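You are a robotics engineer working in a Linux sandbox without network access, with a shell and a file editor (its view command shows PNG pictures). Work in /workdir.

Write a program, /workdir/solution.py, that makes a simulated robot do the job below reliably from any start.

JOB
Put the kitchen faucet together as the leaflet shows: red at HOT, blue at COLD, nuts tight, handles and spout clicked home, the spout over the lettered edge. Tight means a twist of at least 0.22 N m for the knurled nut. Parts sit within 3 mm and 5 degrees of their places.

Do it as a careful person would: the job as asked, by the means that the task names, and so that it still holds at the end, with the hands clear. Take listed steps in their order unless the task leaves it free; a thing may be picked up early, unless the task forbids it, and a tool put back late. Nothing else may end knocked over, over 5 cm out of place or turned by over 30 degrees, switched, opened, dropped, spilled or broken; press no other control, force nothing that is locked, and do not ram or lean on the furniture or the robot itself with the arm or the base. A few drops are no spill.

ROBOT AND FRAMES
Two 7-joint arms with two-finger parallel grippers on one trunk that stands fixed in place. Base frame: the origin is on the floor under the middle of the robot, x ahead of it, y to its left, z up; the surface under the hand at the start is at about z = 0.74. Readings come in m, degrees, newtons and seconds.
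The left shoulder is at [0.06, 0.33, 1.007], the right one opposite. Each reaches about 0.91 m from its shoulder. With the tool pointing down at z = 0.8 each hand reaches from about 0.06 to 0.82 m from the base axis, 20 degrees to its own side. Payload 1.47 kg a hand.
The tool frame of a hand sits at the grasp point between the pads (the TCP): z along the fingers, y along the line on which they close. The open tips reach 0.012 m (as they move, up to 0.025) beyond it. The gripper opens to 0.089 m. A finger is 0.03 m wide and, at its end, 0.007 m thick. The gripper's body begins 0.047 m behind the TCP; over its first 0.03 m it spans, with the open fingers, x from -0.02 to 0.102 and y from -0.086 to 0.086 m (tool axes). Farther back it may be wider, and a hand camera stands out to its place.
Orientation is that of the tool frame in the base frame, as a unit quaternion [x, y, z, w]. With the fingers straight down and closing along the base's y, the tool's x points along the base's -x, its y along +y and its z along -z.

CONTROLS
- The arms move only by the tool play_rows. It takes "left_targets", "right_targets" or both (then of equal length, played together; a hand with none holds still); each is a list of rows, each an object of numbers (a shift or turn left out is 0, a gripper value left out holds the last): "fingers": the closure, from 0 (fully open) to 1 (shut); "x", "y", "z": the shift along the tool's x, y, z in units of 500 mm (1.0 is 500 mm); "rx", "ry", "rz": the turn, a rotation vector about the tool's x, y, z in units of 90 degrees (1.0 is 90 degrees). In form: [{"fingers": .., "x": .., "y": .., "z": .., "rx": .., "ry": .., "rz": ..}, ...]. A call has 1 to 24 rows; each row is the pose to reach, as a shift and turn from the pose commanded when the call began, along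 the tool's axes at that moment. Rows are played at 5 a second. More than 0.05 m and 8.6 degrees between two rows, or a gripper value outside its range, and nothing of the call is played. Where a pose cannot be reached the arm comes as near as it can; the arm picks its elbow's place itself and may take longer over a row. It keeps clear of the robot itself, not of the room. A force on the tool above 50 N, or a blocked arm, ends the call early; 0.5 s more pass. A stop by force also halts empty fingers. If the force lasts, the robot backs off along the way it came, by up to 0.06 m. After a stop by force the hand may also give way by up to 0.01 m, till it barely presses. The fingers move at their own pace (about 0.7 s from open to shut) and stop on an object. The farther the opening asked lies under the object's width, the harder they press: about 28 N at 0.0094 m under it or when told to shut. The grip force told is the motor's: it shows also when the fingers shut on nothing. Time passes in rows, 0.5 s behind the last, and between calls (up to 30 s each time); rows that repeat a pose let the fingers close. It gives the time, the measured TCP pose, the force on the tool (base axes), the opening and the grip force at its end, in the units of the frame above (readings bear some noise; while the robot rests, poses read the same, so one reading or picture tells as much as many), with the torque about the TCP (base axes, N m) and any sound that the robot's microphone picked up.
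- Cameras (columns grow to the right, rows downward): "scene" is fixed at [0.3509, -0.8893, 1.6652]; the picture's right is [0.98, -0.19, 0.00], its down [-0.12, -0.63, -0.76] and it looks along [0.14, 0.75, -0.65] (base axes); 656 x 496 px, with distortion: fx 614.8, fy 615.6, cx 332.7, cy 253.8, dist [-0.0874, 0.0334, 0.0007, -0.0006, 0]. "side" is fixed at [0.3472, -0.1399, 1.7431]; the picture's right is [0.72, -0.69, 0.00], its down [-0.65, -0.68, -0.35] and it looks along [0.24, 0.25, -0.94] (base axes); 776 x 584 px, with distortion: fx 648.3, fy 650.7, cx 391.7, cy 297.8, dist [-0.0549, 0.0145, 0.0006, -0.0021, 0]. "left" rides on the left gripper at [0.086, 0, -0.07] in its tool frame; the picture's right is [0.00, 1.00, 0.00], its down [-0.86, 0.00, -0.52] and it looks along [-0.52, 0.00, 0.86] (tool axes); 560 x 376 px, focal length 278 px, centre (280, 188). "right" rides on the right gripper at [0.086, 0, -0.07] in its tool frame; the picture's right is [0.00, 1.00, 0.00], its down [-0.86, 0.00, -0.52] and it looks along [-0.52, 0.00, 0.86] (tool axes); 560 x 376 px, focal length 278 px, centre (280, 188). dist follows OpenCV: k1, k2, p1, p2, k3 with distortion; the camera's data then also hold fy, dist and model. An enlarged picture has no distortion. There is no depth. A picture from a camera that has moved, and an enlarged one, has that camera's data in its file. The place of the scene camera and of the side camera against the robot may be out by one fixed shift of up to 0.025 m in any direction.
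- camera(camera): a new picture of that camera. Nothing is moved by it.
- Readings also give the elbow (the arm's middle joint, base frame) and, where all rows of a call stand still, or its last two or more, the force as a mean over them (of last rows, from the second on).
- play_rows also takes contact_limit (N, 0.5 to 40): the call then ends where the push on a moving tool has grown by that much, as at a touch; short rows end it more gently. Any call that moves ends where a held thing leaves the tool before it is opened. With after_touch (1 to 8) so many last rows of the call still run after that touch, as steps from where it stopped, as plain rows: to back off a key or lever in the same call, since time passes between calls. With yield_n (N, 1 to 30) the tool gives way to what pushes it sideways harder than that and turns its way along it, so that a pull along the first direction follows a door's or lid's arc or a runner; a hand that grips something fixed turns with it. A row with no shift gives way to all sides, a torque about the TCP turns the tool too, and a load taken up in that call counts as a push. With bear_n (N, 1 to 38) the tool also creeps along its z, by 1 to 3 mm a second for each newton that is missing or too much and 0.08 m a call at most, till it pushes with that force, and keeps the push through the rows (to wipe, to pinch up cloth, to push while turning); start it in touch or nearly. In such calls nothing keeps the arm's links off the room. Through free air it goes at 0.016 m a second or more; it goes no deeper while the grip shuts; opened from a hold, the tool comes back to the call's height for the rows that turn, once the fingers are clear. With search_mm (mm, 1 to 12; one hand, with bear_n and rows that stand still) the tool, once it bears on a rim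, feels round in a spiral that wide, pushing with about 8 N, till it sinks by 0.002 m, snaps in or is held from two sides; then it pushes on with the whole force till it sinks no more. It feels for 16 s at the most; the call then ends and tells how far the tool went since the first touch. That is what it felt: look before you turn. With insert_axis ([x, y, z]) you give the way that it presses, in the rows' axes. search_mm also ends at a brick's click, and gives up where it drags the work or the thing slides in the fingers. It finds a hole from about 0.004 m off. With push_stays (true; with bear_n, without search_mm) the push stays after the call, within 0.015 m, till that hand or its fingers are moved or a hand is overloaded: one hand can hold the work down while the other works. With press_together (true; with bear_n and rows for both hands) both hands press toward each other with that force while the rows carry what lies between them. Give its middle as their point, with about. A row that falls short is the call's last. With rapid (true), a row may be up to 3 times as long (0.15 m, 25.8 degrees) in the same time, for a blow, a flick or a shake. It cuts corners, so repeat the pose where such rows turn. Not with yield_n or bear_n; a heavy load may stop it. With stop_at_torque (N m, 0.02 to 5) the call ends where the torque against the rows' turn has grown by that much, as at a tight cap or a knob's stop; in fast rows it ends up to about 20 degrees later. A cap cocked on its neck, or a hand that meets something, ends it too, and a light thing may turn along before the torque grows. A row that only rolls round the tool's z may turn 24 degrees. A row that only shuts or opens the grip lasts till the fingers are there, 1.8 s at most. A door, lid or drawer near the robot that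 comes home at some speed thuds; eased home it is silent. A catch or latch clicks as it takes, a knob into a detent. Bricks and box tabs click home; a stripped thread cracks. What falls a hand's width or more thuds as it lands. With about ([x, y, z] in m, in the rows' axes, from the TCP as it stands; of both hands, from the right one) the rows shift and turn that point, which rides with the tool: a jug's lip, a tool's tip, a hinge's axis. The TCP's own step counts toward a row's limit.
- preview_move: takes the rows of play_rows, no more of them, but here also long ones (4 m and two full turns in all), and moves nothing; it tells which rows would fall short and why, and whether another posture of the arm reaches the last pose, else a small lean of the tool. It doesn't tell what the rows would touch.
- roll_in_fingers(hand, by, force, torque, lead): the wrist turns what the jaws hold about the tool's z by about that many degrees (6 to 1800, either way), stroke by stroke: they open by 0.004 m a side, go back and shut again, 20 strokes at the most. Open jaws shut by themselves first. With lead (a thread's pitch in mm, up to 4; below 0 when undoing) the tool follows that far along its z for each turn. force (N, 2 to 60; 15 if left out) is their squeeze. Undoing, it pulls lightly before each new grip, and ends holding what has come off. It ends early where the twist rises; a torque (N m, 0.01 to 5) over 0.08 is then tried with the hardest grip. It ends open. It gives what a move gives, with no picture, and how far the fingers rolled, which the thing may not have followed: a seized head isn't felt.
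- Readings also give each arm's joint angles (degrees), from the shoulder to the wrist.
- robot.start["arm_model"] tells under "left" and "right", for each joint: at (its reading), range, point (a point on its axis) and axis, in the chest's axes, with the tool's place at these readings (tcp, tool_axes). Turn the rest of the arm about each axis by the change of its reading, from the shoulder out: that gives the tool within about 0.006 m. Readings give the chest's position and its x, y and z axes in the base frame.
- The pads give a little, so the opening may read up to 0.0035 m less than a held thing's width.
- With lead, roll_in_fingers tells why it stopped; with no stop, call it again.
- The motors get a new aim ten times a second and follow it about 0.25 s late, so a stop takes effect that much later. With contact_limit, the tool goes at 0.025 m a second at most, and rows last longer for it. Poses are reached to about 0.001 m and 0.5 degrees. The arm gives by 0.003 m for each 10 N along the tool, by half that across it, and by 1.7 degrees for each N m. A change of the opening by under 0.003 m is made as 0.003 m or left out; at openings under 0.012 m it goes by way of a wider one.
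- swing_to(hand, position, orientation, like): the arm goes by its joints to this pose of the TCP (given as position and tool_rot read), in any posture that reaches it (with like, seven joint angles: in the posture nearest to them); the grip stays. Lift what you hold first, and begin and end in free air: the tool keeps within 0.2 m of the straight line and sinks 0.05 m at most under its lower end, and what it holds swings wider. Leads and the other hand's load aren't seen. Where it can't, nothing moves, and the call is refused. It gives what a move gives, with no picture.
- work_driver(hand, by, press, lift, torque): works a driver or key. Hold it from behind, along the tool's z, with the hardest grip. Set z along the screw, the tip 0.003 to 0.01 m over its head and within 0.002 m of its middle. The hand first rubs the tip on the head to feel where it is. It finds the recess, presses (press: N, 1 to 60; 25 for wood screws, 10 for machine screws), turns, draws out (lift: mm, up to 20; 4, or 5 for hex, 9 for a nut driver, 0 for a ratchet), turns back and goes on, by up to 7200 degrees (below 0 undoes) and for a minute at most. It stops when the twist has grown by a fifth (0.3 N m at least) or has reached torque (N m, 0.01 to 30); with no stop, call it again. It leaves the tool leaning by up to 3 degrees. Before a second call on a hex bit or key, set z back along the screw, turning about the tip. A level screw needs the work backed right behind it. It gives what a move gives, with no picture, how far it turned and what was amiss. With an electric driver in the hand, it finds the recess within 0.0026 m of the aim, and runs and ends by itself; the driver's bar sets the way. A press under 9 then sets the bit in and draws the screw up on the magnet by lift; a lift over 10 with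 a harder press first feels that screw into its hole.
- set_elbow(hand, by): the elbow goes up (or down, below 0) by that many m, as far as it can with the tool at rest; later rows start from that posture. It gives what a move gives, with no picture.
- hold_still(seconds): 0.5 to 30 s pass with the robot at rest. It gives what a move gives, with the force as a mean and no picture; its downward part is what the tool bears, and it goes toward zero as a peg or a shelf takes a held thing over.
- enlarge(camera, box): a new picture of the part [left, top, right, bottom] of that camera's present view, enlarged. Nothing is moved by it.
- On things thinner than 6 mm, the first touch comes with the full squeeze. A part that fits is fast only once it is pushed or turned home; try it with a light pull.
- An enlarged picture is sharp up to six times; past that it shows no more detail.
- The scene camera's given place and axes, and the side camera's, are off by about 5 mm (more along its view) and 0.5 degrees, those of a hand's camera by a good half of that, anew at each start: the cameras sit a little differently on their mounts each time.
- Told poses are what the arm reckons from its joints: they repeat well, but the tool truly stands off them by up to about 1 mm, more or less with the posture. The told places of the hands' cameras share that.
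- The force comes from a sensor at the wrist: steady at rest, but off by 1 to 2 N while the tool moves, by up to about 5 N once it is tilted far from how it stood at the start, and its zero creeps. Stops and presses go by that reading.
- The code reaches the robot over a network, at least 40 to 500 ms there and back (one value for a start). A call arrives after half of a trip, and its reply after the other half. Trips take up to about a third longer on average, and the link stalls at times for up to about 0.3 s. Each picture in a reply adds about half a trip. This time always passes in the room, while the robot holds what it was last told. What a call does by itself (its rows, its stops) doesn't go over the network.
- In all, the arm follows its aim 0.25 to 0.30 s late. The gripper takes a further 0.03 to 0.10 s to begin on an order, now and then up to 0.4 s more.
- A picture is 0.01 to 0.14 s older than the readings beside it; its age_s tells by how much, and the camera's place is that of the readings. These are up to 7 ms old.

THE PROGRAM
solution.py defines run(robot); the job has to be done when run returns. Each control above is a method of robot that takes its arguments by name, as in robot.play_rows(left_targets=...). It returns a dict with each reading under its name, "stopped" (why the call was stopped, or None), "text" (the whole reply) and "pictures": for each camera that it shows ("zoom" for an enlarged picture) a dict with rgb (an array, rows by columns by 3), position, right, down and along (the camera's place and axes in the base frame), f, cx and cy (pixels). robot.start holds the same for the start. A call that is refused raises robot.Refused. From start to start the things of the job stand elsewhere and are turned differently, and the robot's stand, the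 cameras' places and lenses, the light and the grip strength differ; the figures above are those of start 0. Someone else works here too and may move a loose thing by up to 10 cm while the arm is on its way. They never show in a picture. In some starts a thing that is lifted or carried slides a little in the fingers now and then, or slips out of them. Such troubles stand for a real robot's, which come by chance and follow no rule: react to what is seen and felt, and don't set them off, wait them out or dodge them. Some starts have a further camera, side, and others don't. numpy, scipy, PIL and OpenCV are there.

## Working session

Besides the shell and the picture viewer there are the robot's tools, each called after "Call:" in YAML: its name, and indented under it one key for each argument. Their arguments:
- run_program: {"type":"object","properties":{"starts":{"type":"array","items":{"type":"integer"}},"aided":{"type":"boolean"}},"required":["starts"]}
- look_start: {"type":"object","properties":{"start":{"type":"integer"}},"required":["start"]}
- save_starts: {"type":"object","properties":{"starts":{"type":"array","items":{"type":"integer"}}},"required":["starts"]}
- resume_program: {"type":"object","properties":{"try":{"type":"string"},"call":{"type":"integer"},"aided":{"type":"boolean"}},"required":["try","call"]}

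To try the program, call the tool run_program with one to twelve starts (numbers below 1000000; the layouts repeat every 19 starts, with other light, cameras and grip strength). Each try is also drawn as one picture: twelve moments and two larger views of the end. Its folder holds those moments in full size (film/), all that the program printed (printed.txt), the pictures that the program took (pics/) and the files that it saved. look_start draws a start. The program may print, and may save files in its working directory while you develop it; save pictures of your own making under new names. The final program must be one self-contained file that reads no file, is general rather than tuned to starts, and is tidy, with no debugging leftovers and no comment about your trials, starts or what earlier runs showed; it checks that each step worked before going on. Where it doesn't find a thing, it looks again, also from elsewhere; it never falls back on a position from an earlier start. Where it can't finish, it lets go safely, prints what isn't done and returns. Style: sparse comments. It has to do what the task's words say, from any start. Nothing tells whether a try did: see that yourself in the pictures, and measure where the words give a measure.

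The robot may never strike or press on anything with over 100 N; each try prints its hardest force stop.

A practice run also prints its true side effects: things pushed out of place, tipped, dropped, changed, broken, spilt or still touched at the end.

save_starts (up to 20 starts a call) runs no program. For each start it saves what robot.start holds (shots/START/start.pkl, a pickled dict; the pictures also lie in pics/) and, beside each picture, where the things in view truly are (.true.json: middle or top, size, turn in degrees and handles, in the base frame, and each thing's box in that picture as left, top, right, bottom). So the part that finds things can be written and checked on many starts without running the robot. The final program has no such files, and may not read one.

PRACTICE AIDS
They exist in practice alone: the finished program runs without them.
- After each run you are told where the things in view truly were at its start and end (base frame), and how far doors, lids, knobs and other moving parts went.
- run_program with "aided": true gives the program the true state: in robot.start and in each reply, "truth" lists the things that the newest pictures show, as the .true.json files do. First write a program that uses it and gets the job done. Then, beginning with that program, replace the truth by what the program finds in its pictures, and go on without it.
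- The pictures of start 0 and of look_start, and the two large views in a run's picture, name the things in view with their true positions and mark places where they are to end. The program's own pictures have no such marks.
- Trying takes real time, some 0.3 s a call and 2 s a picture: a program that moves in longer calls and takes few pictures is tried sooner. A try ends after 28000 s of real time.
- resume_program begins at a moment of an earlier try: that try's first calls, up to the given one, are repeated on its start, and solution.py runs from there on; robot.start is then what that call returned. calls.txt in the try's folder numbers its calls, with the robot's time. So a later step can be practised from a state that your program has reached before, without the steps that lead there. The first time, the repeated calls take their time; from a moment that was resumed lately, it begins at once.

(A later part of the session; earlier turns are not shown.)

View /workdir/v/a.png

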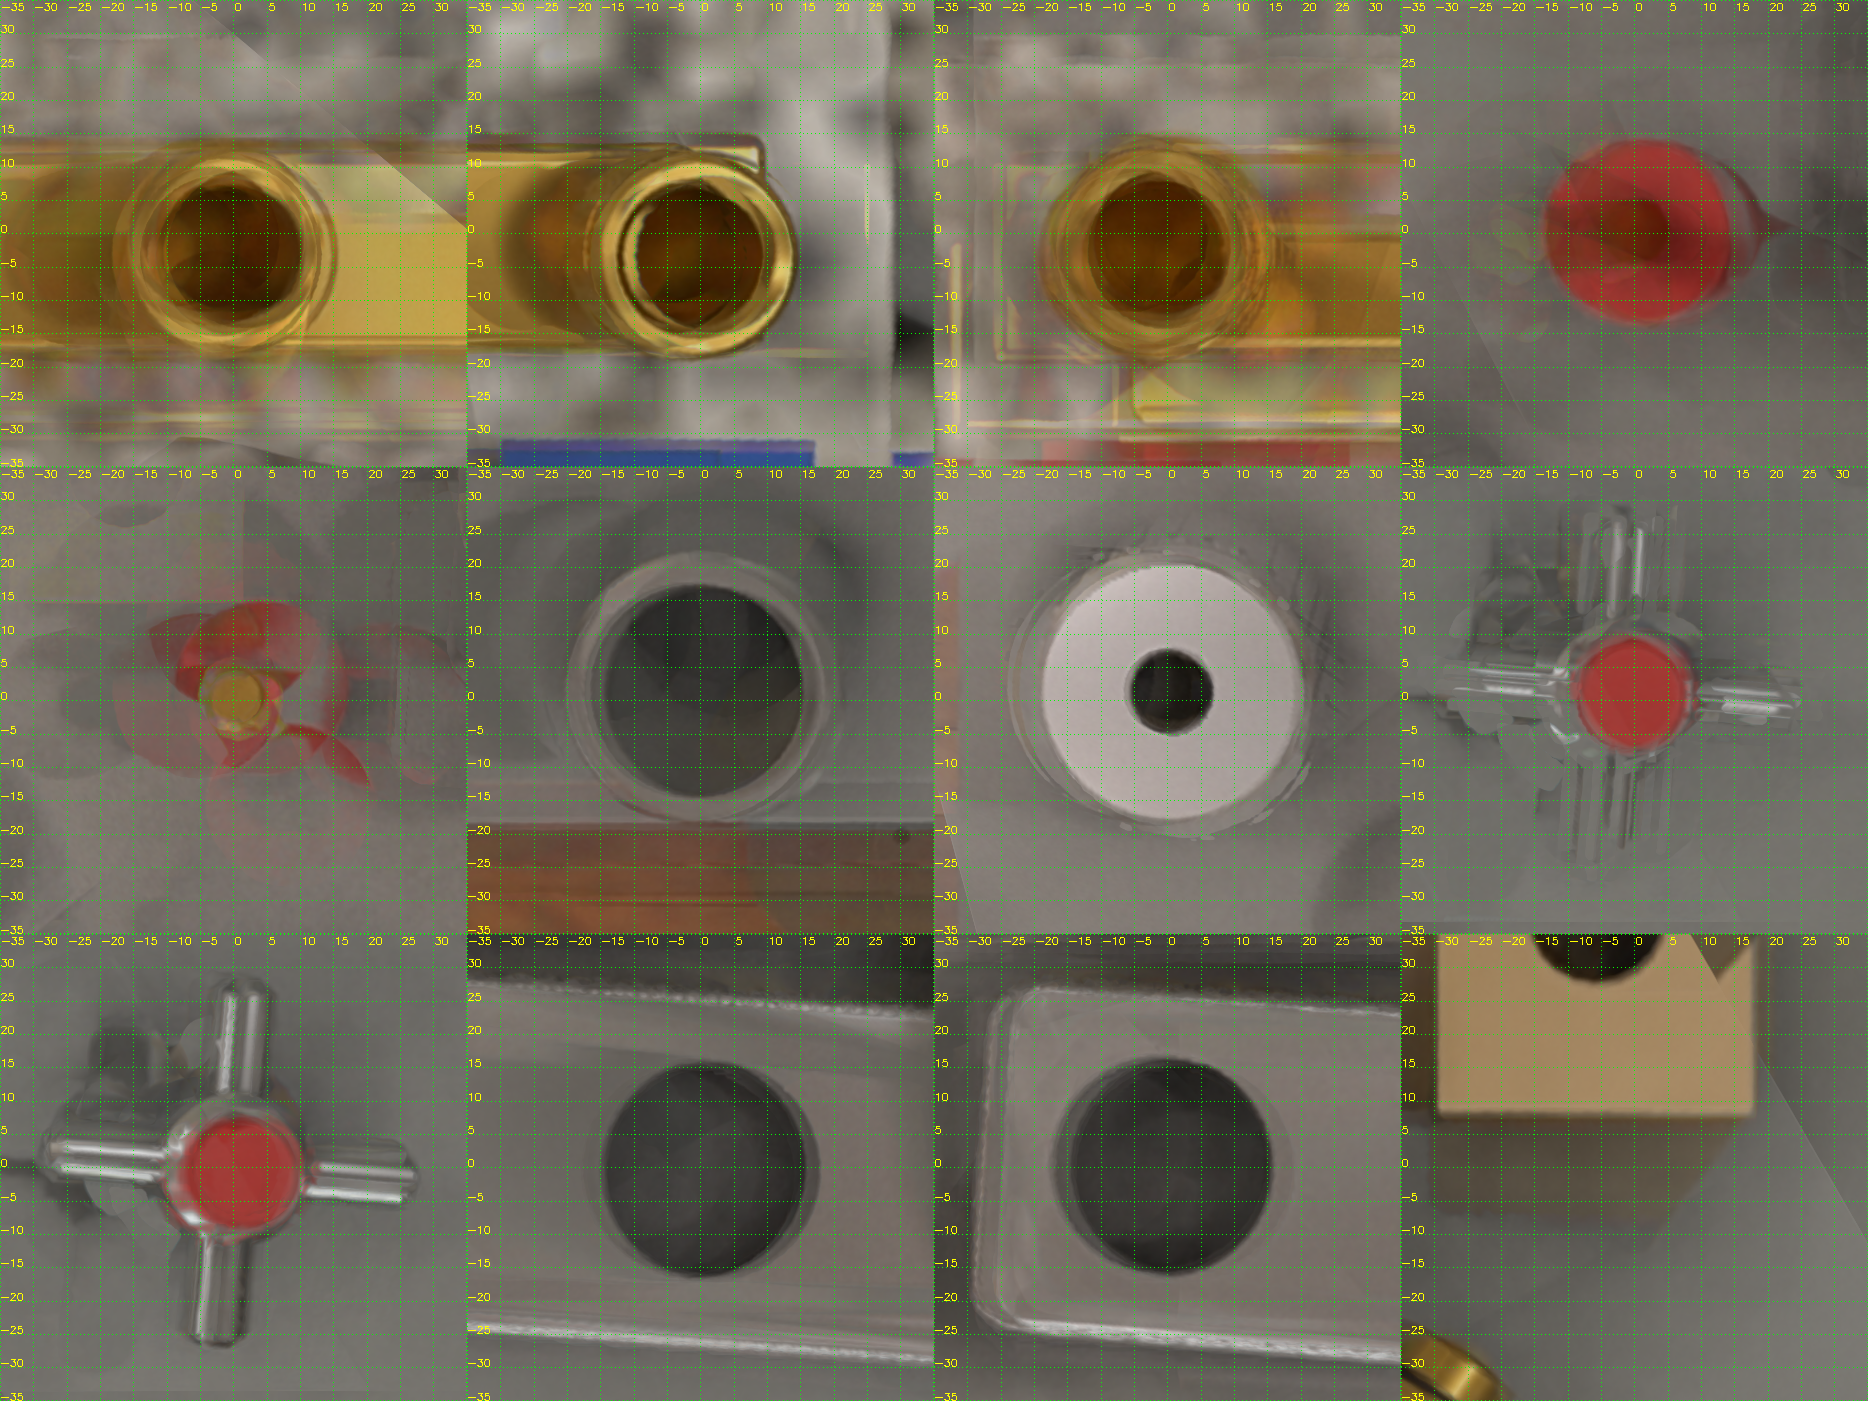

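View /workdir/v/b.png

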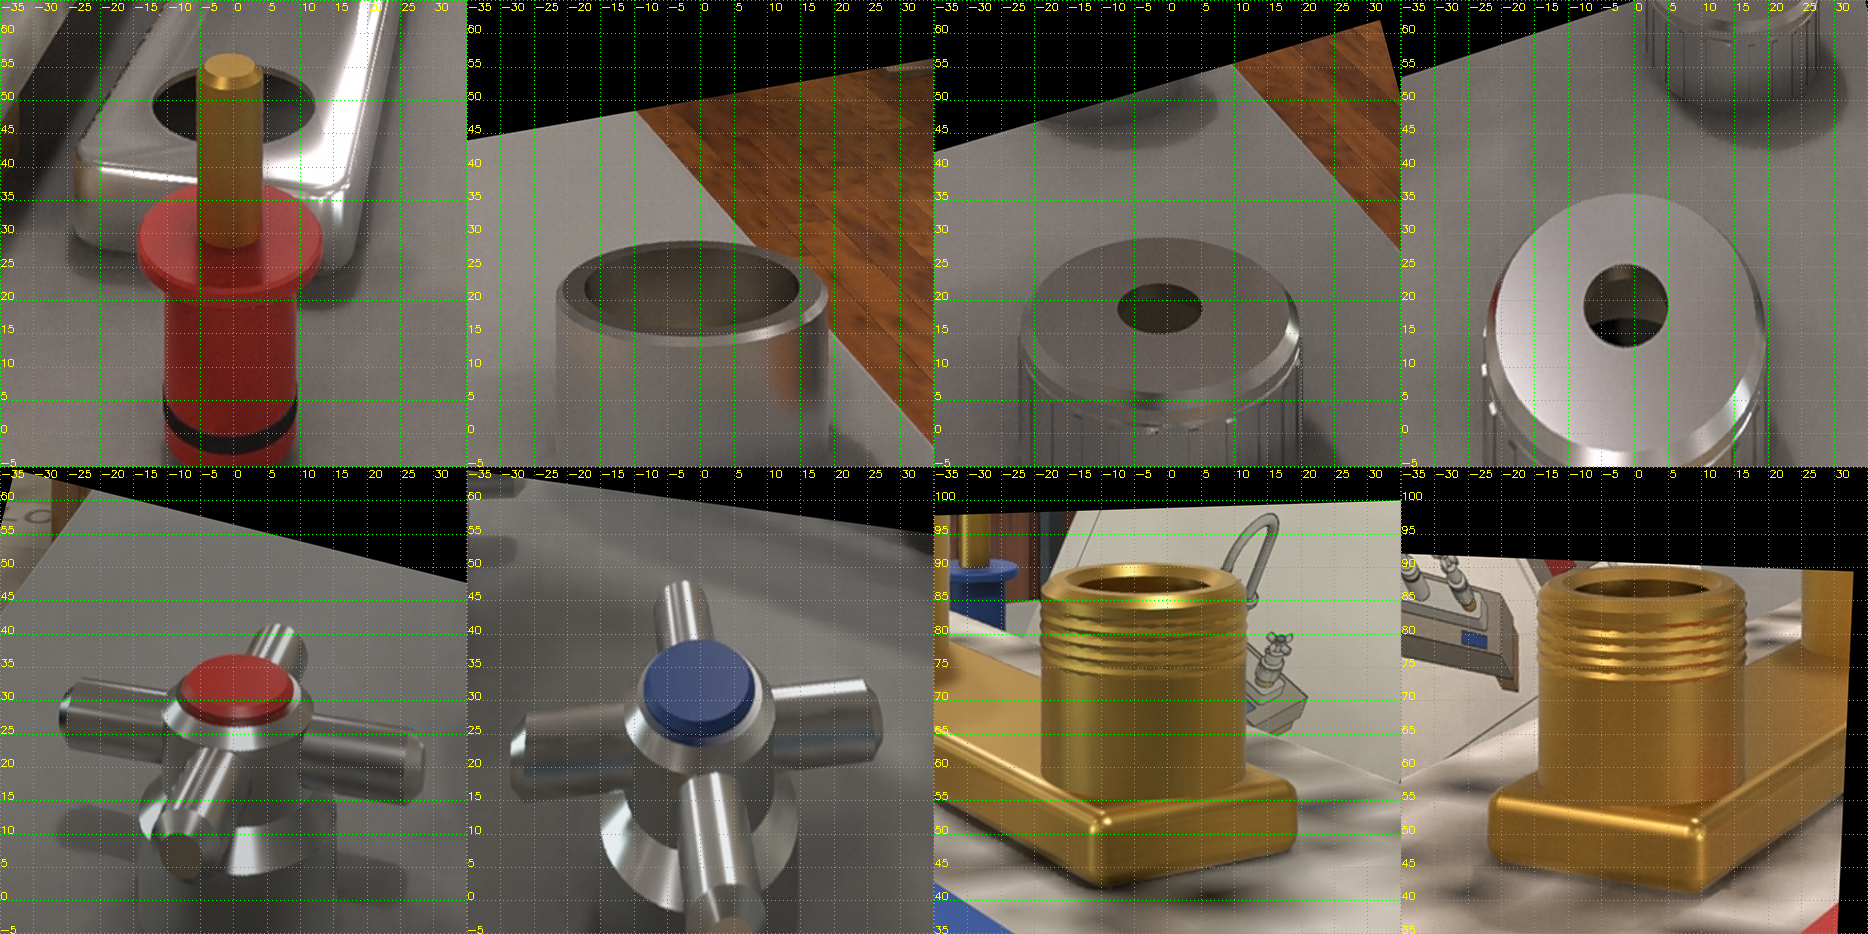

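```bash
mkdir -p /workdir/src; cd /workdir; cat > src/a_geometry.py <<'E'
"""Puts the kitchen faucet together: deck plate, cartridges, nuts, handles, collar, spout."""
import cv2
import numpy as np
from scipy.optimize import least_squares
from scipy.spatial.transform import Rotation

MM = 0.001
TABLE = 0.74
EX, EY, EZ = np.eye(3)


class Trouble(Exception):
    """A step did not work; it may be tried again."""


# ---------------------------------------------------------------- geometry

def unit(v):
    v = np.asarray(v, float)
    return v / np.maximum(np.linalg.norm(v, axis=-1, keepdims=True), 1e-12)


def turn(vector):
    """Rotation matrix of a rotation vector in degrees."""
    return cv2.Rodrigues(np.radians(np.asarray(vector, float)))[0]


def turn_of(matrix):
    return Rotation.from_matrix(matrix[..., :3, :3]).as_rotvec(degrees=True)


def frame(position=(0, 0, 0), rotation=None):
    pose = np.eye(4)
    pose[:3, 3] = position
    if rotation is not None:
        pose[:3, :3] = rotation
    return pose


def spun(vector):
    return frame(rotation=turn(vector))


def inverse(pose):
    return frame(-pose[:3, :3].T @ pose[:3, 3], pose[:3, :3].T)


def carry(pose, points):
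    return np.asarray(points) @ pose[:3, :3].T + pose[:3, 3]


def shifted(pose, by):
    return frame(pose[:3, 3] + by, pose[:3, :3])


def angle_between(a, b):
    return float(np.degrees(np.arccos(np.clip(unit(a) @ unit(b), -1, 1))))


def aligning(a, b):
    """The least rotation that takes direction a to direction b."""
    axis = np.cross(a, b)
    if np.linalg.norm(axis) < 1e-9:
        axis = np.cross(a, EX if abs(unit(a)[0]) < 0.9 else EY)
    return turn(unit(axis) * angle_between(a, b))


def gap(a, b):
    """Distance and angle between two poses."""
    return (float(np.linalg.norm(a[:3, 3] - b[:3, 3])),
            float(np.linalg.norm(turn_of(a[:3, :3].T @ b[:3, :3]))))


def heading(v):
    return float(np.degrees(np.arctan2(v[1], v[0])))


def hand_axes(yaw, pitch=0.0):
    """Fingers down, pitched so that they point to the heading yaw; the camera trails."""
    return turn(EZ * yaw) @ turn(-EY * pitch) @ np.diag([-1.0, 1.0, -1.0])


E
cat > t_kin.py <<'E'
exec(open('src/a_geometry.py').read())
import pickle,time
st=pickle.load(open('shots/0/start.pkl','rb'))
for h in('right','left'):
    m=st['arm_model'][h]
    def fk(q):
        T=np.eye(4);P=[];A=[]
        for p,a,d in zip(np.array(m['point'])+st['chest position'],unit(m['axis']),np.array(q)-m['at']):
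            P.append(carry(T,p));A.append(T[:3,:3]@a)
            R=turn(a*d);T=T@frame(p-R@p,R)
        return T@frame(np.array(m['tcp'])+st['chest position'],np.array(m['tool_axes']).T),np.array(P),np.array(A)
    np.set_printoptions(precision=4,suppress=True)
    T,P,A=fk([0,0,0,90,0,90,0]);print(T);print(P);print(A)
    for j4 in(15,23,28,32,40,50,60): T,P,A=fk([0,0,0,j4,0,90,0]);print(j4,np.linalg.norm(P[4]-P[0]))
    print(fk([66.3, 13.7, -52.3, 111.2, 17.5, 58.6, 116.2] if h=='right' else [94.1, -31.5, -100.0, 130.3, 5.8, 39.4, 91.7])[0][:3,3])
E
python3 t_kin.py
```

```text
[[ 1.     -0.0001  0.      0.5311]
 [-0.0001 -1.      0.0001 -0.3298]
 [ 0.     -0.0001 -1.      1.1307]
 [ 0.      0.      0.      1.    ]]
[[ 0.0601 -0.3299  1.007 ]
 [ 0.0601 -0.3299  1.007 ]
 [ 0.0601 -0.3299  1.3   ]
 [ 0.1126 -0.3299  1.3   ]
 [ 0.4551 -0.3299  1.3775]
 [ 0.4551 -0.3299  1.3775]
 [ 0.5311 -0.3299  1.2805]]
[[ 0.      0.      1.    ]
 [-0.      1.      0.    ]
 [-0.0001  0.      1.    ]
 [ 0.      1.      0.    ]
 [ 1.     -0.      0.0001]
 [ 0.      1.      0.0001]
 [ 0.      0.0001 -1.    ]]
15 0.6472578816870123
23 0.648790814546753
28 0.6481545163396255
32 0.6467630555767951
40 0.6416351366851115
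50 0.6308650031889089
60 0.6153301219053964
[ 0.5511 -0.159   0.9407]
[[ 1.      0.     -0.      0.5312]
 [ 0.     -1.     -0.      0.3302]
 [-0.      0.     -1.      1.1307]
 [ 0.      0.      0.      1.    ]]
[[0.0601 0.3301 1.007 ]
 [0.0601 0.3301 1.007 ]
 [0.0601 0.3301 1.3   ]
 [0.1126 0.3301 1.3001]
 [0.4552 0.3301 1.3775]
 [0.4552 0.3301 1.3775]
 [0.5311 0.3302 1.2805]]
[[ 0.      0.     -1.    ]
 [ 0.0001  1.      0.    ]
 [ 0.0001  0.     -1.    ]
 [-0.      1.      0.    ]
 [-1.     -0.      0.    ]
 [-0.      1.     -0.    ]
 [ 0.      0.      1.    ]]
15 0.6474111313738802
23 0.6489395171509176
28 0.6483000356403402
32 0.6469058441571383
40 0.6417719879306859
50 0.630993581116148
60 0.6154495448808538
[0.5371 0.3077 0.8844]
```

```bash
cd /workdir; cat > src/b_arm.py <<'E'
# ---------------------------------------------------------------- arms

OPEN = 0.0887
SIDES = {"left": 1.0, "right": -1.0}


def tip_reach(width):
    """How far the fingertips stand beyond the TCP at an opening."""
    link = 0.0355 - (OPEN - width) / 2
    return float(np.sqrt(0.055 ** 2 - link ** 2) - 0.030)


class Arm:
    """One arm: its kinematics, its readings and its moves."""

    def __init__(self, robot, readings, name):
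        self.robot, self.readings, self.name, self.side = robot, readings, name, SIDES[name]
        model = readings["arm_model"][name]
        chest = frame(readings["chest position"], np.array(readings["chest axes"]).T)
        self.points = carry(chest, model["point"])
        self.axes = unit(model["axis"]) @ chest[:3, :3].T
        self.zero = np.array(model["at"])
        self.limits = np.array(model["range"])
        self.home = chest @ frame(model["tcp"], np.array(model["tool_axes"]).T)
        self.shoulder = self.points[0]
        self.aim = self.pose
        self.mount = np.eye(4)

    def read(self, what):
        return np.array(self.readings[f"{self.name}_{what}"], float)

    @property
    def pose(self):
        return frame(self.read("position"), Rotation.from_quat(self.read("tool_rot")).as_matrix())

    @property
    def width(self):
        return float(self.read("width"))

    def forward(self, joints):
        pose, points, axes = np.eye(4), [], []
        for point, axis, angle in zip(self.points, self.axes, joints - self.zero):
            points.append(carry(pose, point))
            axes.append(pose[:3, :3] @ axis)
            rotation = turn(axis * angle)
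            pose = pose @ frame(point - rotation @ point, rotation)
        return pose @ self.home, np.array(points), np.array(axes)

    def solve(self, pose, margin=0.0):
        """Joint angles with the elbow up for a pose, or None; margin is spare reach."""
        wrist = pose[:3, 3] - 0.247 * pose[:3, 2] - self.shoulder
        if np.linalg.norm(wrist) > 0.725 - margin:
            return None
        joints = np.array([-self.side * heading(wrist), 25, 0, 80, 0, 70, 0], float)
        moving = [0, 1, 3, 4, 5, 6]
        now, _, axes = self.forward(joints)
        joints[6] = turn_of(pose[:3, :3] @ (aligning(now[:3, 2], pose[:3, 2]) @ now[:3, :3]).T) \
            @ pose[:3, 2] * np.sign(axes[6] @ now[:3, 2])
        for _ in range(40):
            now, points, axes = self.forward(joints)
            error = np.r_[pose[:3, 3] - now[:3, 3],
                          0.3 * cv2.Rodrigues(pose[:3, :3] @ now[:3, :3].T)[0].ravel()]
            if np.linalg.norm(error) < 0.2 * MM:
                joints[[4, 6]] = (joints[[4, 6]] + 180) % 360 - 180
                inside = np.all((joints > self.limits[:, 0] + 1) & (joints < self.limits[:, 1] - 1))
                spare = 0.647 - np.linalg.norm(points[4] - self.shoulder)
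                return joints if inside and spare > margin else None
            jacobian = np.hstack([np.cross(axes, now[:3, 3] - points), 0.3 * axes])[moving].T
            step = np.degrees(np.linalg.solve(jacobian.T @ jacobian + 2e-5 * np.eye(6),
                                              jacobian.T @ error))
            joints[moving] += step * min(1.0, 20 / np.abs(step).max())
            joints[3] = max(joints[3], 27)
        return None

    def call(self, control, **arguments):
        reply = getattr(self.robot, control)(**arguments)
        self.readings.update(reply)
        return reply

    def rows(self, poses, width=None):
        rows = []
        for pose in poses:
            step = inverse(self.aim) @ pose
            values = np.r_[step[:3, 3] / 0.5, turn_of(step) / 90]
            rows.append(dict(zip(("x", "y", "z", "rx", "ry", "rz"), map(float, values))))
            if width is not None:
                rows[-1]["fingers"] = float(np.clip(1 - width / OPEN, 0, 1))
        return {self.name + "_targets": rows}

    def play(self, poses, width=None, **options):
        reply = self.call("play_rows", **self.rows(poses, width), **options)
        distance, angle = gap(self.pose, poses[-1])
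        followed = not reply["stopped"] and distance < 0.012 and angle < 4 and "bear_n" not in options
        self.aim = poses[-1] if followed else self.pose
        return reply

    def line(self, start, goal, step=0.04, roll=None):
        """Poses on the straight way; roll is the wrist's turn, where it is not the shortest."""
        roll = 0.0 if roll is None else roll
        swing = turn_of(goal[:3, :3] @ turn(-EZ * roll) @ start[:3, :3].T)
        most = np.linalg.norm(swing + roll * start[:3, 2]), np.linalg.norm(swing + roll * goal[:3, 2])
        count = int(max(1, np.ceil(gap(start, goal)[0] / step), np.ceil(max(most) / 7.5)))
        return [frame(start[:3, 3] + s * (goal[:3, 3] - start[:3, 3]),
                      turn(swing * s) @ start[:3, :3] @ turn(EZ * roll * s))
                for s in np.arange(1, count + 1) / count]

    def roll_between(self, joints, goal_joints):
        return float(-self.side * (goal_joints[6] - joints[6]))

    def follow(self, poses, width=None, **options):
        for first in range(0, len(poses), 21):
            reply = self.play(poses[first:first + 21], width, **options)
            if reply["stopped"]:
                break
        return reply

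    def move(self, goal, width=None, step=0.04, **options):
        return self.follow(self.line(self.aim, goal, step), width, **options)

    def travel(self, goal, width=None, step=0.04):
        """A free move that turns the wrist the way round that its range allows."""
        joints = self.solve(goal)
        if joints is None:
            raise Trouble(f"the {self.name} hand cannot reach a pose")
        roll = self.roll_between(self.read("joint angles"), joints)
        reply = self.follow(self.line(self.aim, goal, step, roll), width)
        if gap(self.pose, goal)[0] > 0.01 or gap(self.pose, goal)[1] > 4:
            raise Trouble(f"the {self.name} hand fell short: {reply['stopped']}")

    def swing(self, goal):
        """Goes by the joints, which restores the posture with the elbow up."""
        quaternion = Rotation.from_matrix(goal[:3, :3]).as_quat()
        self.call("swing_to", hand=self.name, position=goal[:3, 3].tolist(),
                  orientation=quaternion.tolist(), like=self.solve(goal).tolist())
        self.aim = self.pose

    def rest(self, seconds=0.5):
        self.call("hold_still", seconds=seconds)

    def grip(self, width):
        self.play([self.aim], width)


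E
cat > solution.py <<'E'
for f in('a_geometry','b_arm'): exec(open(f'/workdir/src/{f}.py').read())
import pickle,json
def mosaic(robot,h,k=2):
    W,H=560,376
    img=np.zeros((H*k,W*k,3),np.uint8)
    for j in range(k):
        for i in range(k):
            p=robot.enlarge(camera=h,box=[i*W/k,j*H/k,(i+1)*W/k,(j+1)*H/k])['pictures']['zoom']
            img[j*H:(j+1)*H,i*W:(i+1)*W]=p['rgb']
            if i==j==0: first=dict(p)
    first['rgb']=img
    return first
def run(robot):
    R=dict(robot.start); arms={n:Arm(robot,R,n) for n in SIDES}
    T={t['name']:t for t in robot.start['truth']}
    pl=T['deck plate']['centre']
    c=np.array([pl[0]+0.115,0.5*pl[1]+0.25*(R['left_position'][1]+R['right_position'][1]),0.74])
    log=[]
    park={n:frame([0.27,a.side*0.45,1.05],hand_axes(a.side*40)) for n,a in arms.items()}
    arms['left'].swing(park['left'])
    for n in('right','left'):
        a=arms[n];s=a.side
        for dx,dy,h,yaw,pitch in[(-0.2,0.12,0.35,0,-10),(-0.06,0.03,0.35,90,-15),(0.03,0.16,0.34,180,-18),(-0.05,0.34,0.32,270,3)]:
            A=hand_axes(s*yaw,pitch); g=frame(c+[dx,s*dy,h]-A@[0.086,0,-0.07],A)
            while a.solve(g,0.005) is None: g=shifted(g,unit(a.shoulder-g[:3,3])*[0.01,0.01,0])
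            if yaw==0: a.swing(g)
            else: a.travel(g)
            a.rest()
            print(n,np.round(g[:3,3],3),np.round(a.solve(g)),a.read('joint angles'),gap(a.pose,g))
            log.append(dict(cam=n,pic=mosaic(robot,n),pose=a.pose,width=a.width))
        a.travel(frame([0.3,s*0.45,1.05],hand_axes(s*180)))
    pickle.dump(dict(log=log,start=robot.start),open('log.pkl','wb'))
E
```

```text
(no output)
```

Call:
run_program:
  starts: [0,1,2]
  aided: true

```text
start 0: the program ran to its end; ended at 65 s after 51 calls; force stops 0; side effects: none; picture: runs/005_start0/film.png
truly, at the start (base frame, m): deck plate middle [0.537, 0.049, 0.748], turned -94.0 degrees; hot cartridge middle [0.535, 0.218, 0.768], turned -162.0 degrees; cold cartridge middle [0.782, 0.248, 0.768], turned -164.0 degrees; spout collar middle [0.415, 0.086, 0.752], turned 124.0 degrees; knurled nut middle [0.481, 0.282, 0.75], turned -178.0 degrees; red capped handle middle [0.448, -0.128, 0.757], turned -95.0 degrees; knurled nut middle [0.439, 0.205, 0.75], turned -66.0 degrees; blue capped handle middle [0.506, -0.202, 0.757], turned 180.0 degrees; faucet spout middle [0.579, -0.085, 0.779], turned 58.0 degrees
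truly, at the end (base frame, m): deck plate middle [0.537, 0.049, 0.748], turned -94.0 degrees; hot cartridge middle [0.535, 0.218, 0.768], turned -162.0 degrees; cold cartridge middle [0.782, 0.248, 0.768], turned -164.0 degrees; spout collar middle [0.415, 0.086, 0.752], turned 124.0 degrees; knurled nut middle [0.481, 0.282, 0.75], turned -178.0 degrees; red capped handle middle [0.448, -0.128, 0.757], turned -95.0 degrees; knurled nut middle [0.439, 0.205, 0.75], turned -66.0 degrees; blue capped handle middle [0.506, -0.202, 0.757], turned 180.0 degrees; faucet spout middle [0.579, -0.085, 0.779], turned 58.0 degrees; folded blue t-shirt middle [0.612, -0.45, 0.769], turned -89.0 degrees; folded blue t-shirt middle [0.607, -0.448, 0.749], turned -91.0 degrees
right [ 0.525 -0.056  1.006] [  28.   20.    0.   83.    5.   86. -152.] [  26.9   20.3    1.9   83.     4.    85.6 -151.7] (0.00014588707022591746, 0.32456692267334464)
right [ 0.592 -0.031  1.   ] [ 25.  21.   0.  86.  15.  67. -71.] [ 29.6  21.2  -6.2  86.2  17.3  67.1 -72.1] (0.0015415315904039556, 0.343670538094092)
right [ 0.622 -0.096  0.987] [ 25.  14.   0. 101. -10.  49.  30.] [ 47.7  15.4 -25.6 101.5  -0.6  47.7  24.1] (0.0007014702979022376, 0.3756224688582114)
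right [ 0.602 -0.187  0.995] [ 14.  16.   0.  92.   3.  71. 103.] [ 46.   19.5 -38.6  92.   15.9  72.4  94.1] (0.0005151418277891412, 0.4132714033189181)
left [0.525 0.184 1.006] [  16.   10.    0.   97.    3.   83. -164.] [  17.    10.1   -1.    96.6    3.    82.9 -164.7] (0.00040426036639804454, 0.015837667816721357)
left [0.592 0.159 1.   ] [ 12.  13.   0.  97.  16.  68. -84.] [ 17.9  13.3  -6.4  96.6  17.3  68.  -84.5] (0.0011578969387444464, 0.26298049544401814)
left [0.622 0.224 0.987] [ 12.   7.   0. 111.  -5.  44.  15.] [ 26.2   6.6 -15.  111.8  -2.6  44.   13.1] (0.0009877207572420025, 0.18960995724804142)
left [0.602 0.314 0.995] [ 0. 13.  0. 96.  3. 71. 89.] [ 24.8  14.2 -27.8  96.3  10.2  71.4  84.3] (0.0014473669567905334, 0.2415463899726005)

start 1: the program ran to its end; ended at 54 s after 51 calls; force stops 0; side effects: none; picture: runs/005_start1/film.png
truly, at the start (base frame, m): deck plate middle [0.52, -0.065, 0.748], turned -87.0 degrees; hot cartridge middle [0.757, -0.075, 0.768], turned 91.0 degrees; cold cartridge middle [0.571, 0.26, 0.768], turned 178.0 degrees; spout collar middle [0.434, -0.051, 0.752], turned 34.0 degrees; knurled nut middle [0.527, 0.192, 0.75], turned -52.0 degrees; red capped handle middle [0.492, -0.251, 0.757], turned -84.0 degrees; knurled nut middle [0.476, 0.113, 0.75], turned -170.0 degrees; blue capped handle middle [0.59, -0.267, 0.757], turned -75.0 degrees; faucet spout middle [0.744, -0.249, 0.755], turned 169.0 degrees
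truly, at the end (base frame, m): deck plate middle [0.52, -0.065, 0.748], turned -87.0 degrees; hot cartridge middle [0.757, -0.075, 0.768], turned 91.0 degrees; cold cartridge middle [0.571, 0.26, 0.768], turned 178.0 degrees; spout collar middle [0.434, -0.051, 0.752], turned 34.0 degrees; knurled nut middle [0.527, 0.192, 0.75], turned -52.0 degrees; red capped handle middle [0.492, -0.251, 0.757], turned -84.0 degrees; knurled nut middle [0.476, 0.113, 0.75], turned -170.0 degrees; blue capped handle middle [0.59, -0.267, 0.757], turned -75.0 degrees; faucet spout middle [0.744, -0.249, 0.755], turned 169.0 degrees; folded blue t-shirt middle [0.611, -0.5, 0.769], turned -89.0 degrees; folded blue t-shirt middle [0.607, -0.498, 0.749], turned -91.0 degrees
right [ 0.508 -0.135  1.006] [  22.   10.    0.   97.    4.   82. -159.] [  21.5   10.1    0.3   96.6    3.6   82.7 -158.9] (0.0005788468838081131, 0.18957341574842737)
right [ 0.575 -0.11   1.   ] [ 18.  12.   0.  98.  16.  66. -78.] [ 22.2  12.6  -5.   97.9  17.1  66.1 -79.1] (0.0004805564224379419, 0.19831922645156122)
right [ 0.605 -0.175  0.987] [ 17.   6.   0. 112.  -8.  45.  22.] [ 30.1   5.9 -13.1 112.5  -5.1  44.6  20.2] (0.0006442670750811679, 0.36639538568617724)
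right [ 0.585 -0.266  0.995] [  6.  10.   0. 100.   3.  70.  95.] [ 25.   10.8 -21.3 100.    7.7  69.8  91.2] (0.00022560487357762895, 0.29020096373822185)
left [0.508 0.105 1.006] [  25.   12.    0.   94.    4.   83. -156.] [  22.8   12.3    2.1   93.8    3.8   82.8 -155.8] (0.0008120387325411867, 0.17333855765119494)
left [0.575 0.08  1.   ] [ 21.  14.   0.  96.  15.  65. -75.] [ 24.4  14.6  -4.1  95.3  16.6  65.9 -75.5] (0.0009155033243146292, 0.369983354585146)
left [0.605 0.145 0.987] [ 21.   8.   0. 110.  -9.  46.  26.] [ 34.3   8.  -14.2 109.9  -6.1  45.8  24. ] (0.0012205981853359688, 0.17101760944318498)
left [0.585 0.235 0.995] [ 9. 11.  0. 99.  3. 70. 98.] [ 34.3  12.2 -27.9  99.    9.1  70.2  93.8] (0.001024855212952171, 0.18305795372281047)

start 2: the program ran to its end; ended at 60 s after 51 calls; force stops 0; side effects: none; picture: runs/005_start2/film.png
truly, at the start (base frame, m): deck plate middle [0.604, 0.086, 0.748], turned -80.0 degrees; hot cartridge middle [0.829, 0.255, 0.768], turned 27.0 degrees; cold cartridge middle [0.72, 0.287, 0.768], turned 122.0 degrees; spout collar middle [0.492, 0.095, 0.752], turned 83.0 degrees; knurled nut middle [0.533, 0.283, 0.75], turned -20.0 degrees; red capped handle middle [0.459, -0.068, 0.757], turned -141.0 degrees; knurled nut middle [0.484, 0.198, 0.75], turned -3.0 degrees; blue capped handle middle [0.52, -0.193, 0.757], turned -131.0 degrees; faucet spout middle [0.715, -0.198, 0.755], turned 176.0 degrees
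truly, at the end (base frame, m): deck plate middle [0.604, 0.086, 0.748], turned -80.0 degrees; hot cartridge middle [0.829, 0.255, 0.768], turned 27.0 degrees; cold cartridge middle [0.72, 0.287, 0.768], turned 122.0 degrees; spout collar middle [0.492, 0.095, 0.752], turned 83.0 degrees; knurled nut middle [0.533, 0.283, 0.75], turned -20.0 degrees; red capped handle middle [0.459, -0.068, 0.757], turned -141.0 degrees; knurled nut middle [0.484, 0.198, 0.75], turned -3.0 degrees; blue capped handle middle [0.52, -0.193, 0.757], turned -131.0 degrees; faucet spout middle [0.715, -0.198, 0.755], turned 176.0 degrees; folded blue t-shirt middle [0.661, -0.45, 0.769], turned -89.0 degrees
right [ 0.592 -0.042  1.006] [  27.   38.    0.   56.    4.   95. -153.] [  25.6   37.2    1.7   57.     3.5   94.6 -152.8] (0.0006392748130591867, 0.2635582677414565)
right [ 0.659 -0.017  1.   ] [ 23.  38.   0.  60.  14.  76. -70.] [ 27.1  38.7  -7.4  59.5  19.2  77.1 -72.2] (0.0005008646857227876, 0.3436705380940928)
right [ 0.689 -0.082  0.987] [24. 28.  0. 81. -9. 54. 28.] [ 47.3  31.7 -32.3  81.   12.2  54.8  15.6] (0.0007187822407374342, 0.3480241663769048)
right [ 0.669 -0.173  0.995] [ 13.  32.   0.  69.   3.  78. 103.] [ 40.2  38.6 -43.7  67.6  29.   83.2  89.6] (0.0012845497930270317, 0.29020096373822185)
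left [0.592 0.198 1.006] [  13.   23.    0.   79.    2.   88. -167.] [  11.4   23.     1.9   78.8    1.5   87.8 -166.9] (0.0013837034228075076, 0.13002814644850524)
left [0.659 0.172 1.   ] [  9.  27.   0.  77.  15.  74. -85.] [ 14.2  27.3  -6.3  76.6  18.2  74.9 -85.9] (0.0019081347524307671, 0.26298049544401764)
left [0.689 0.238 0.987] [ 9. 19.  0. 95. -4. 48. 11.] [ 31.9  20.7 -26.5  95.2   8.7  48.5   3.6] (0.0020094806614601277, 0.1710176094431928)
left [0.669 0.328 0.995] [-1. 28.  0. 75.  3. 77. 88.] [ 26.5  32.9 -39.8  74.5  23.5  80.5  77.2] (0.0017514745461060532, 0.18305795372281047)
```

```bash
cd /workdir; cat runs/*_start1/printed.txt
```

```text
right [ 0.508 -0.135  1.006] [  22.   10.    0.   97.    4.   82. -159.] [  21.5   10.1    0.3   96.6    3.6   82.7 -158.9] (0.0005788468838081131, 0.18957341574842737)
right [ 0.575 -0.11   1.   ] [ 18.  12.   0.  98.  16.  66. -78.] [ 22.2  12.6  -5.   97.9  17.1  66.1 -79.1] (0.0004805564224379419, 0.19831922645156122)
right [ 0.605 -0.175  0.987] [ 17.   6.   0. 112.  -8.  45.  22.] [ 30.1   5.9 -13.1 112.5  -5.1  44.6  20.2] (0.0006442670750811679, 0.36639538568617724)
right [ 0.585 -0.266  0.995] [  6.  10.   0. 100.   3.  70.  95.] [ 25.   10.8 -21.3 100.    7.7  69.8  91.2] (0.00022560487357762895, 0.29020096373822185)
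left [0.508 0.105 1.006] [  25.   12.    0.   94.    4.   83. -156.] [  22.8   12.3    2.1   93.8    3.8   82.8 -155.8] (0.0008120387325411867, 0.17333855765119494)
left [0.575 0.08  1.   ] [ 21.  14.   0.  96.  15.  65. -75.] [ 24.4  14.6  -4.1  95.3  16.6  65.9 -75.5] (0.0009155033243146292, 0.369983354585146)
left [0.605 0.145 0.987] [ 21.   8.   0. 110.  -9.  46.  26.] [ 34.3   8.  -14.2 109.9  -6.1  45.8  24. ] (0.0012205981853359688, 0.17101760944318498)
left [0.585 0.235 0.995] [ 9. 11.  0. 99.  3. 70. 98.] [ 34.3  12.2 -27.9  99.    9.1  70.2  93.8] (0.001024855212952171, 0.18305795372281047)
```

```bash
cd /workdir; sed -i '/print(n,np.round/d' solution.py; sed -i 's/^            a.rest()$/            a.rest(); a.aim=a.pose/' solution.py
```

```text
(no output)
```

Call:
run_program:
  starts: [3,4,5,6,7,8,9,10]
  aided: true

```text
start 3: the program ran to its end; ended at 49 s after 51 calls; force stops 0; side effects: none; picture: runs/006_start3/film.png
truly, at the start (base frame, m): deck plate middle [0.544, -0.071, 0.748], turned -79.0 degrees; hot cartridge middle [0.727, -0.069, 0.768], turned -24.0 degrees; cold cartridge middle [0.752, 0.054, 0.768], turned -63.0 degrees; spout collar middle [0.436, -0.186, 0.752], turned 142.0 degrees; knurled nut middle [0.432, 0.127, 0.75], turned 142.0 degrees; red capped handle middle [0.483, -0.27, 0.757], turned 135.0 degrees; knurled nut middle [0.446, 0.021, 0.75], turned 15.0 degrees; blue capped handle middle [0.572, -0.364, 0.757], turned 14.0 degrees; faucet spout middle [0.683, -0.342, 0.766], turned -89.0 degrees
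truly, at the end (base frame, m): deck plate middle [0.544, -0.071, 0.748], turned -79.0 degrees; hot cartridge middle [0.727, -0.069, 0.768], turned -24.0 degrees; cold cartridge middle [0.752, 0.054, 0.768], turned -63.0 degrees; spout collar middle [0.436, -0.186, 0.752], turned 142.0 degrees; knurled nut middle [0.432, 0.127, 0.75], turned 142.0 degrees; red capped handle middle [0.483, -0.27, 0.757], turned 135.0 degrees; knurled nut middle [0.446, 0.021, 0.75], turned 15.0 degrees; blue capped handle middle [0.572, -0.364, 0.757], turned 14.0 degrees; faucet spout middle [0.683, -0.342, 0.766], turned -89.0 degrees; folded blue t-shirt middle [0.611, -0.6, 0.769], turned -89.0 degrees; folded blue t-shirt middle [0.607, -0.598, 0.749], turned -91.0 degrees

start 4: the program ran to its end; ended at 63 s after 51 calls; force stops 0; side effects: none; picture: runs/006_start4/film.png
truly, at the start (base frame, m): deck plate middle [0.531, 0.05, 0.748], turned -96.0 degrees; hot cartridge middle [0.747, 0.068, 0.768], turned -24.0 degrees; cold cartridge middle [0.55, 0.233, 0.768], turned -97.0 degrees; spout collar middle [0.438, -0.023, 0.752], turned -154.0 degrees; knurled nut middle [0.543, 0.305, 0.75], turned -80.0 degrees; red capped handle middle [0.421, -0.15, 0.757], turned -4.0 degrees; knurled nut middle [0.482, 0.231, 0.75], turned 109.0 degrees; blue capped handle middle [0.507, -0.14, 0.757], turned 39.0 degrees; faucet spout middle [0.585, -0.098, 0.765], turned -149.0 degrees
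truly, at the end (base frame, m): deck plate middle [0.531, 0.05, 0.748], turned -96.0 degrees; hot cartridge middle [0.747, 0.068, 0.768], turned -24.0 degrees; cold cartridge middle [0.55, 0.233, 0.768], turned -97.0 degrees; spout collar middle [0.438, -0.023, 0.752], turned -154.0 degrees; knurled nut middle [0.543, 0.305, 0.75], turned -80.0 degrees; red capped handle middle [0.421, -0.15, 0.757], turned -4.0 degrees; knurled nut middle [0.482, 0.231, 0.75], turned 109.0 degrees; blue capped handle middle [0.507, -0.14, 0.757], turned 39.0 degrees; faucet spout middle [0.585, -0.098, 0.765], turned -149.0 degrees; folded blue t-shirt middle [0.611, -0.45, 0.769], turned -89.0 degrees; folded blue t-shirt middle [0.607, -0.448, 0.749], turned -91.0 degrees

start 5: the program ran to its end; ended at 44 s after 51 calls; force stops 0; side effects: none; picture: runs/006_start5/film.png
truly, at the start (base frame, m): deck plate middle [0.523, -0.024, 0.748], turned -95.0 degrees; hot cartridge middle [0.75, -0.053, 0.768], turned -118.0 degrees; cold cartridge middle [0.734, 0.055, 0.768], turned 81.0 degrees; spout collar middle [0.537, 0.193, 0.752], turned -173.0 degrees; knurled nut middle [0.442, 0.204, 0.75], turned -135.0 degrees; red capped handle middle [0.433, -0.083, 0.757], turned 113.0 degrees; knurled nut middle [0.439, 0.061, 0.75], turned -37.0 degrees; blue capped handle middle [0.544, -0.21, 0.757], turned 61.0 degrees; faucet spout middle [0.668, -0.257, 0.755], turned -154.0 degrees
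truly, at the end (base frame, m): deck plate middle [0.523, -0.024, 0.748], turned -95.0 degrees; hot cartridge middle [0.75, -0.053, 0.768], turned -118.0 degrees; cold cartridge middle [0.734, 0.055, 0.768], turned 81.0 degrees; spout collar middle [0.537, 0.193, 0.752], turned -173.0 degrees; knurled nut middle [0.442, 0.204, 0.75], turned -135.0 degrees; red capped handle middle [0.433, -0.083, 0.757], turned 113.0 degrees; knurled nut middle [0.439, 0.061, 0.75], turned -37.0 degrees; blue capped handle middle [0.544, -0.21, 0.757], turned 61.0 degrees; faucet spout middle [0.668, -0.257, 0.755], turned -154.0 degrees; folded blue t-shirt middle [0.611, -0.501, 0.769], turned -89.0 degrees; folded blue t-shirt middle [0.607, -0.498, 0.749], turned -91.0 degrees

start 6: the program ran to its end; ended at 52 s after 51 calls; force stops 0; side effects: none; picture: runs/006_start6/film.png
truly, at the start (base frame, m): deck plate middle [0.532, -0.042, 0.748], turned -83.0 degrees; hot cartridge middle [0.689, 0.117, 0.768], turned -150.0 degrees; cold cartridge middle [0.797, 0.134, 0.768], turned 89.0 degrees; spout collar middle [0.461, 0.161, 0.752], turned 165.0 degrees; knurled nut middle [0.542, 0.17, 0.75], turned -154.0 degrees; red capped handle middle [0.423, -0.059, 0.757], turned -173.0 degrees; knurled nut middle [0.444, 0.05, 0.75], turned 100.0 degrees; blue capped handle middle [0.501, -0.327, 0.757], turned -74.0 degrees; faucet spout middle [0.671, -0.32, 0.761], turned 48.0 degrees
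truly, at the end (base frame, m): deck plate middle [0.532, -0.042, 0.748], turned -83.0 degrees; hot cartridge middle [0.689, 0.117, 0.768], turned -150.0 degrees; cold cartridge middle [0.797, 0.134, 0.768], turned 89.0 degrees; spout collar middle [0.461, 0.161, 0.752], turned 165.0 degrees; knurled nut middle [0.542, 0.17, 0.75], turned -154.0 degrees; red capped handle middle [0.423, -0.059, 0.757], turned -173.0 degrees; knurled nut middle [0.444, 0.05, 0.75], turned 100.0 degrees; blue capped handle middle [0.501, -0.327, 0.757], turned -74.0 degrees; faucet spout middle [0.671, -0.32, 0.761], turned 48.0 degrees; folded blue t-shirt middle [0.613, -0.553, 0.769], turned -90.0 degrees; folded blue t-shirt middle [0.606, -0.55, 0.749], turned -92.0 degrees

start 7: the program ran to its end; ended at 48 s after 51 calls; force stops 0; side effects: none; picture: runs/006_start7/film.png
truly, at the start (base frame, m): deck plate middle [0.52, -0.069, 0.748], turned -95.0 degrees; hot cartridge middle [0.576, 0.101, 0.768], turned 147.0 degrees; cold cartridge middle [0.739, -0.025, 0.768], turned 129.0 degrees; spout collar middle [0.452, -0.294, 0.752], turned 109.0 degrees; knurled nut middle [0.459, 0.162, 0.75], turned -49.0 degrees; red capped handle middle [0.431, -0.144, 0.757], turned -87.0 degrees; knurled nut middle [0.447, 0.01, 0.75], turned 178.0 degrees; blue capped handle middle [0.539, -0.304, 0.757], turned 169.0 degrees; faucet spout middle [0.618, -0.235, 0.782], turned -126.0 degrees
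truly, at the end (base frame, m): deck plate middle [0.52, -0.069, 0.748], turned -95.0 degrees; hot cartridge middle [0.576, 0.101, 0.768], turned 147.0 degrees; cold cartridge middle [0.739, -0.025, 0.768], turned 129.0 degrees; spout collar middle [0.452, -0.294, 0.752], turned 109.0 degrees; knurled nut middle [0.459, 0.162, 0.75], turned -49.0 degrees; red capped handle middle [0.431, -0.144, 0.757], turned -87.0 degrees; knurled nut middle [0.447, 0.01, 0.75], turned 178.0 degrees; blue capped handle middle [0.539, -0.304, 0.757], turned 169.0 degrees; faucet spout middle [0.618, -0.235, 0.782], turned -126.0 degrees; folded blue t-shirt middle [0.611, -0.55, 0.769], turned -89.0 degrees; folded blue t-shirt middle [0.607, -0.548, 0.749], turned -91.0 degrees

start 8: the program ran to its end; ended at 53 s after 51 calls; force stops 0; side effects: none; picture: runs/006_start8/film.png
truly, at the start (base frame, m): deck plate middle [0.537, -0.018, 0.748], turned -88.0 degrees; hot cartridge middle [0.798, 0.148, 0.768], turned 125.0 degrees; cold cartridge middle [0.75, 0.022, 0.768], turned 154.0 degrees; spout collar middle [0.425, -0.024, 0.752], turned -114.0 degrees; knurled nut middle [0.474, 0.182, 0.75], turned 23.0 degrees; red capped handle middle [0.435, -0.201, 0.757], turned 159.0 degrees; knurled nut middle [0.424, 0.063, 0.75], turned 23.0 degrees; blue capped handle middle [0.485, -0.299, 0.757], turned -86.0 degrees; faucet spout middle [0.639, -0.296, 0.755], turned -7.0 degrees
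truly, at the end (base frame, m): deck plate middle [0.537, -0.018, 0.748], turned -88.0 degrees; hot cartridge middle [0.798, 0.148, 0.768], turned 125.0 degrees; cold cartridge middle [0.75, 0.022, 0.768], turned 154.0 degrees; spout collar middle [0.425, -0.024, 0.752], turned -114.0 degrees; knurled nut middle [0.474, 0.182, 0.75], turned 23.0 degrees; red capped handle middle [0.435, -0.201, 0.757], turned 159.0 degrees; knurled nut middle [0.424, 0.063, 0.75], turned 23.0 degrees; blue capped handle middle [0.485, -0.299, 0.757], turned -86.0 degrees; faucet spout middle [0.639, -0.296, 0.755], turned -7.0 degrees; folded blue t-shirt middle [0.611, -0.55, 0.769], turned -89.0 degrees; folded blue t-shirt middle [0.607, -0.548, 0.749], turned -91.0 degrees

start 9: the program ran to its end; ended at 54 s after 51 calls; force stops 0; side effects: none; picture: runs/006_start9/film.png
truly, at the start (base frame, m): deck plate middle [0.529, -0.121, 0.748], turned -88.0 degrees; hot cartridge middle [0.734, -0.098, 0.768], turned -51.0 degrees; cold cartridge middle [0.74, 0.041, 0.768], turned 28.0 degrees; spout collar middle [0.422, -0.131, 0.752], turned -95.0 degrees; knurled nut middle [0.472, 0.075, 0.75], turned 38.0 degrees; red capped handle middle [0.44, -0.212, 0.757], turned -52.0 degrees; knurled nut middle [0.455, -0.053, 0.75], turned -169.0 degrees; blue capped handle middle [0.521, -0.302, 0.757], turned 4.0 degrees; faucet spout middle [0.697, -0.248, 0.789], turned 143.0 degrees
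truly, at the end (base frame, m): deck plate middle [0.529, -0.121, 0.748], turned -88.0 degrees; hot cartridge middle [0.734, -0.098, 0.768], turned -51.0 degrees; cold cartridge middle [0.74, 0.041, 0.768], turned 28.0 degrees; spout collar middle [0.422, -0.131, 0.752], turned -95.0 degrees; knurled nut middle [0.472, 0.075, 0.75], turned 38.0 degrees; red capped handle middle [0.44, -0.212, 0.757], turned -52.0 degrees; knurled nut middle [0.455, -0.053, 0.75], turned -169.0 degrees; blue capped handle middle [0.521, -0.302, 0.757], turned 4.0 degrees; faucet spout middle [0.697, -0.248, 0.789], turned 143.0 degrees; folded blue t-shirt middle [0.612, -0.6, 0.769], turned -89.0 degrees; folded blue t-shirt middle [0.607, -0.598, 0.749], turned -91.0 degrees

start 10: the program ran to its end; ended at 46 s after 51 calls; force stops 0; side effects: none; picture: runs/006_start10/film.png
truly, at the start (base frame, m): deck plate middle [0.581, 0.118, 0.748], turned -82.0 degrees; hot cartridge middle [0.689, 0.26, 0.768], turned -108.0 degrees; cold cartridge middle [0.779, 0.057, 0.768], turned 50.0 degrees; spout collar middle [0.488, 0.044, 0.752], turned -43.0 degrees; knurled nut middle [0.475, 0.238, 0.75], turned 64.0 degrees; red capped handle middle [0.476, -0.155, 0.757], turned 133.0 degrees; knurled nut middle [0.475, 0.12, 0.75], turned -115.0 degrees; blue capped handle middle [0.573, -0.133, 0.757], turned -162.0 degrees; faucet spout middle [0.608, -0.049, 0.763], turned 39.0 degrees; folded blue t-shirt middle [0.661, -0.4, 0.769], turned -89.0 degrees; folded blue t-shirt middle [0.657, -0.398, 0.749], turned -91.0 degrees
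truly, at the end (base frame, m): deck plate middle [0.581, 0.118, 0.748], turned -82.0 degrees; hot cartridge middle [0.689, 0.26, 0.768], turned -108.0 degrees; cold cartridge middle [0.779, 0.057, 0.768], turned 50.0 degrees; spout collar middle [0.488, 0.044, 0.752], turned -43.0 degrees; knurled nut middle [0.475, 0.238, 0.75], turned 64.0 degrees; red capped handle middle [0.476, -0.155, 0.757], turned 133.0 degrees; knurled nut middle [0.475, 0.12, 0.75], turned -115.0 degrees; blue capped handle middle [0.573, -0.133, 0.757], turned -162.0 degrees; faucet spout middle [0.608, -0.049, 0.763], turned 39.0 degrees
```

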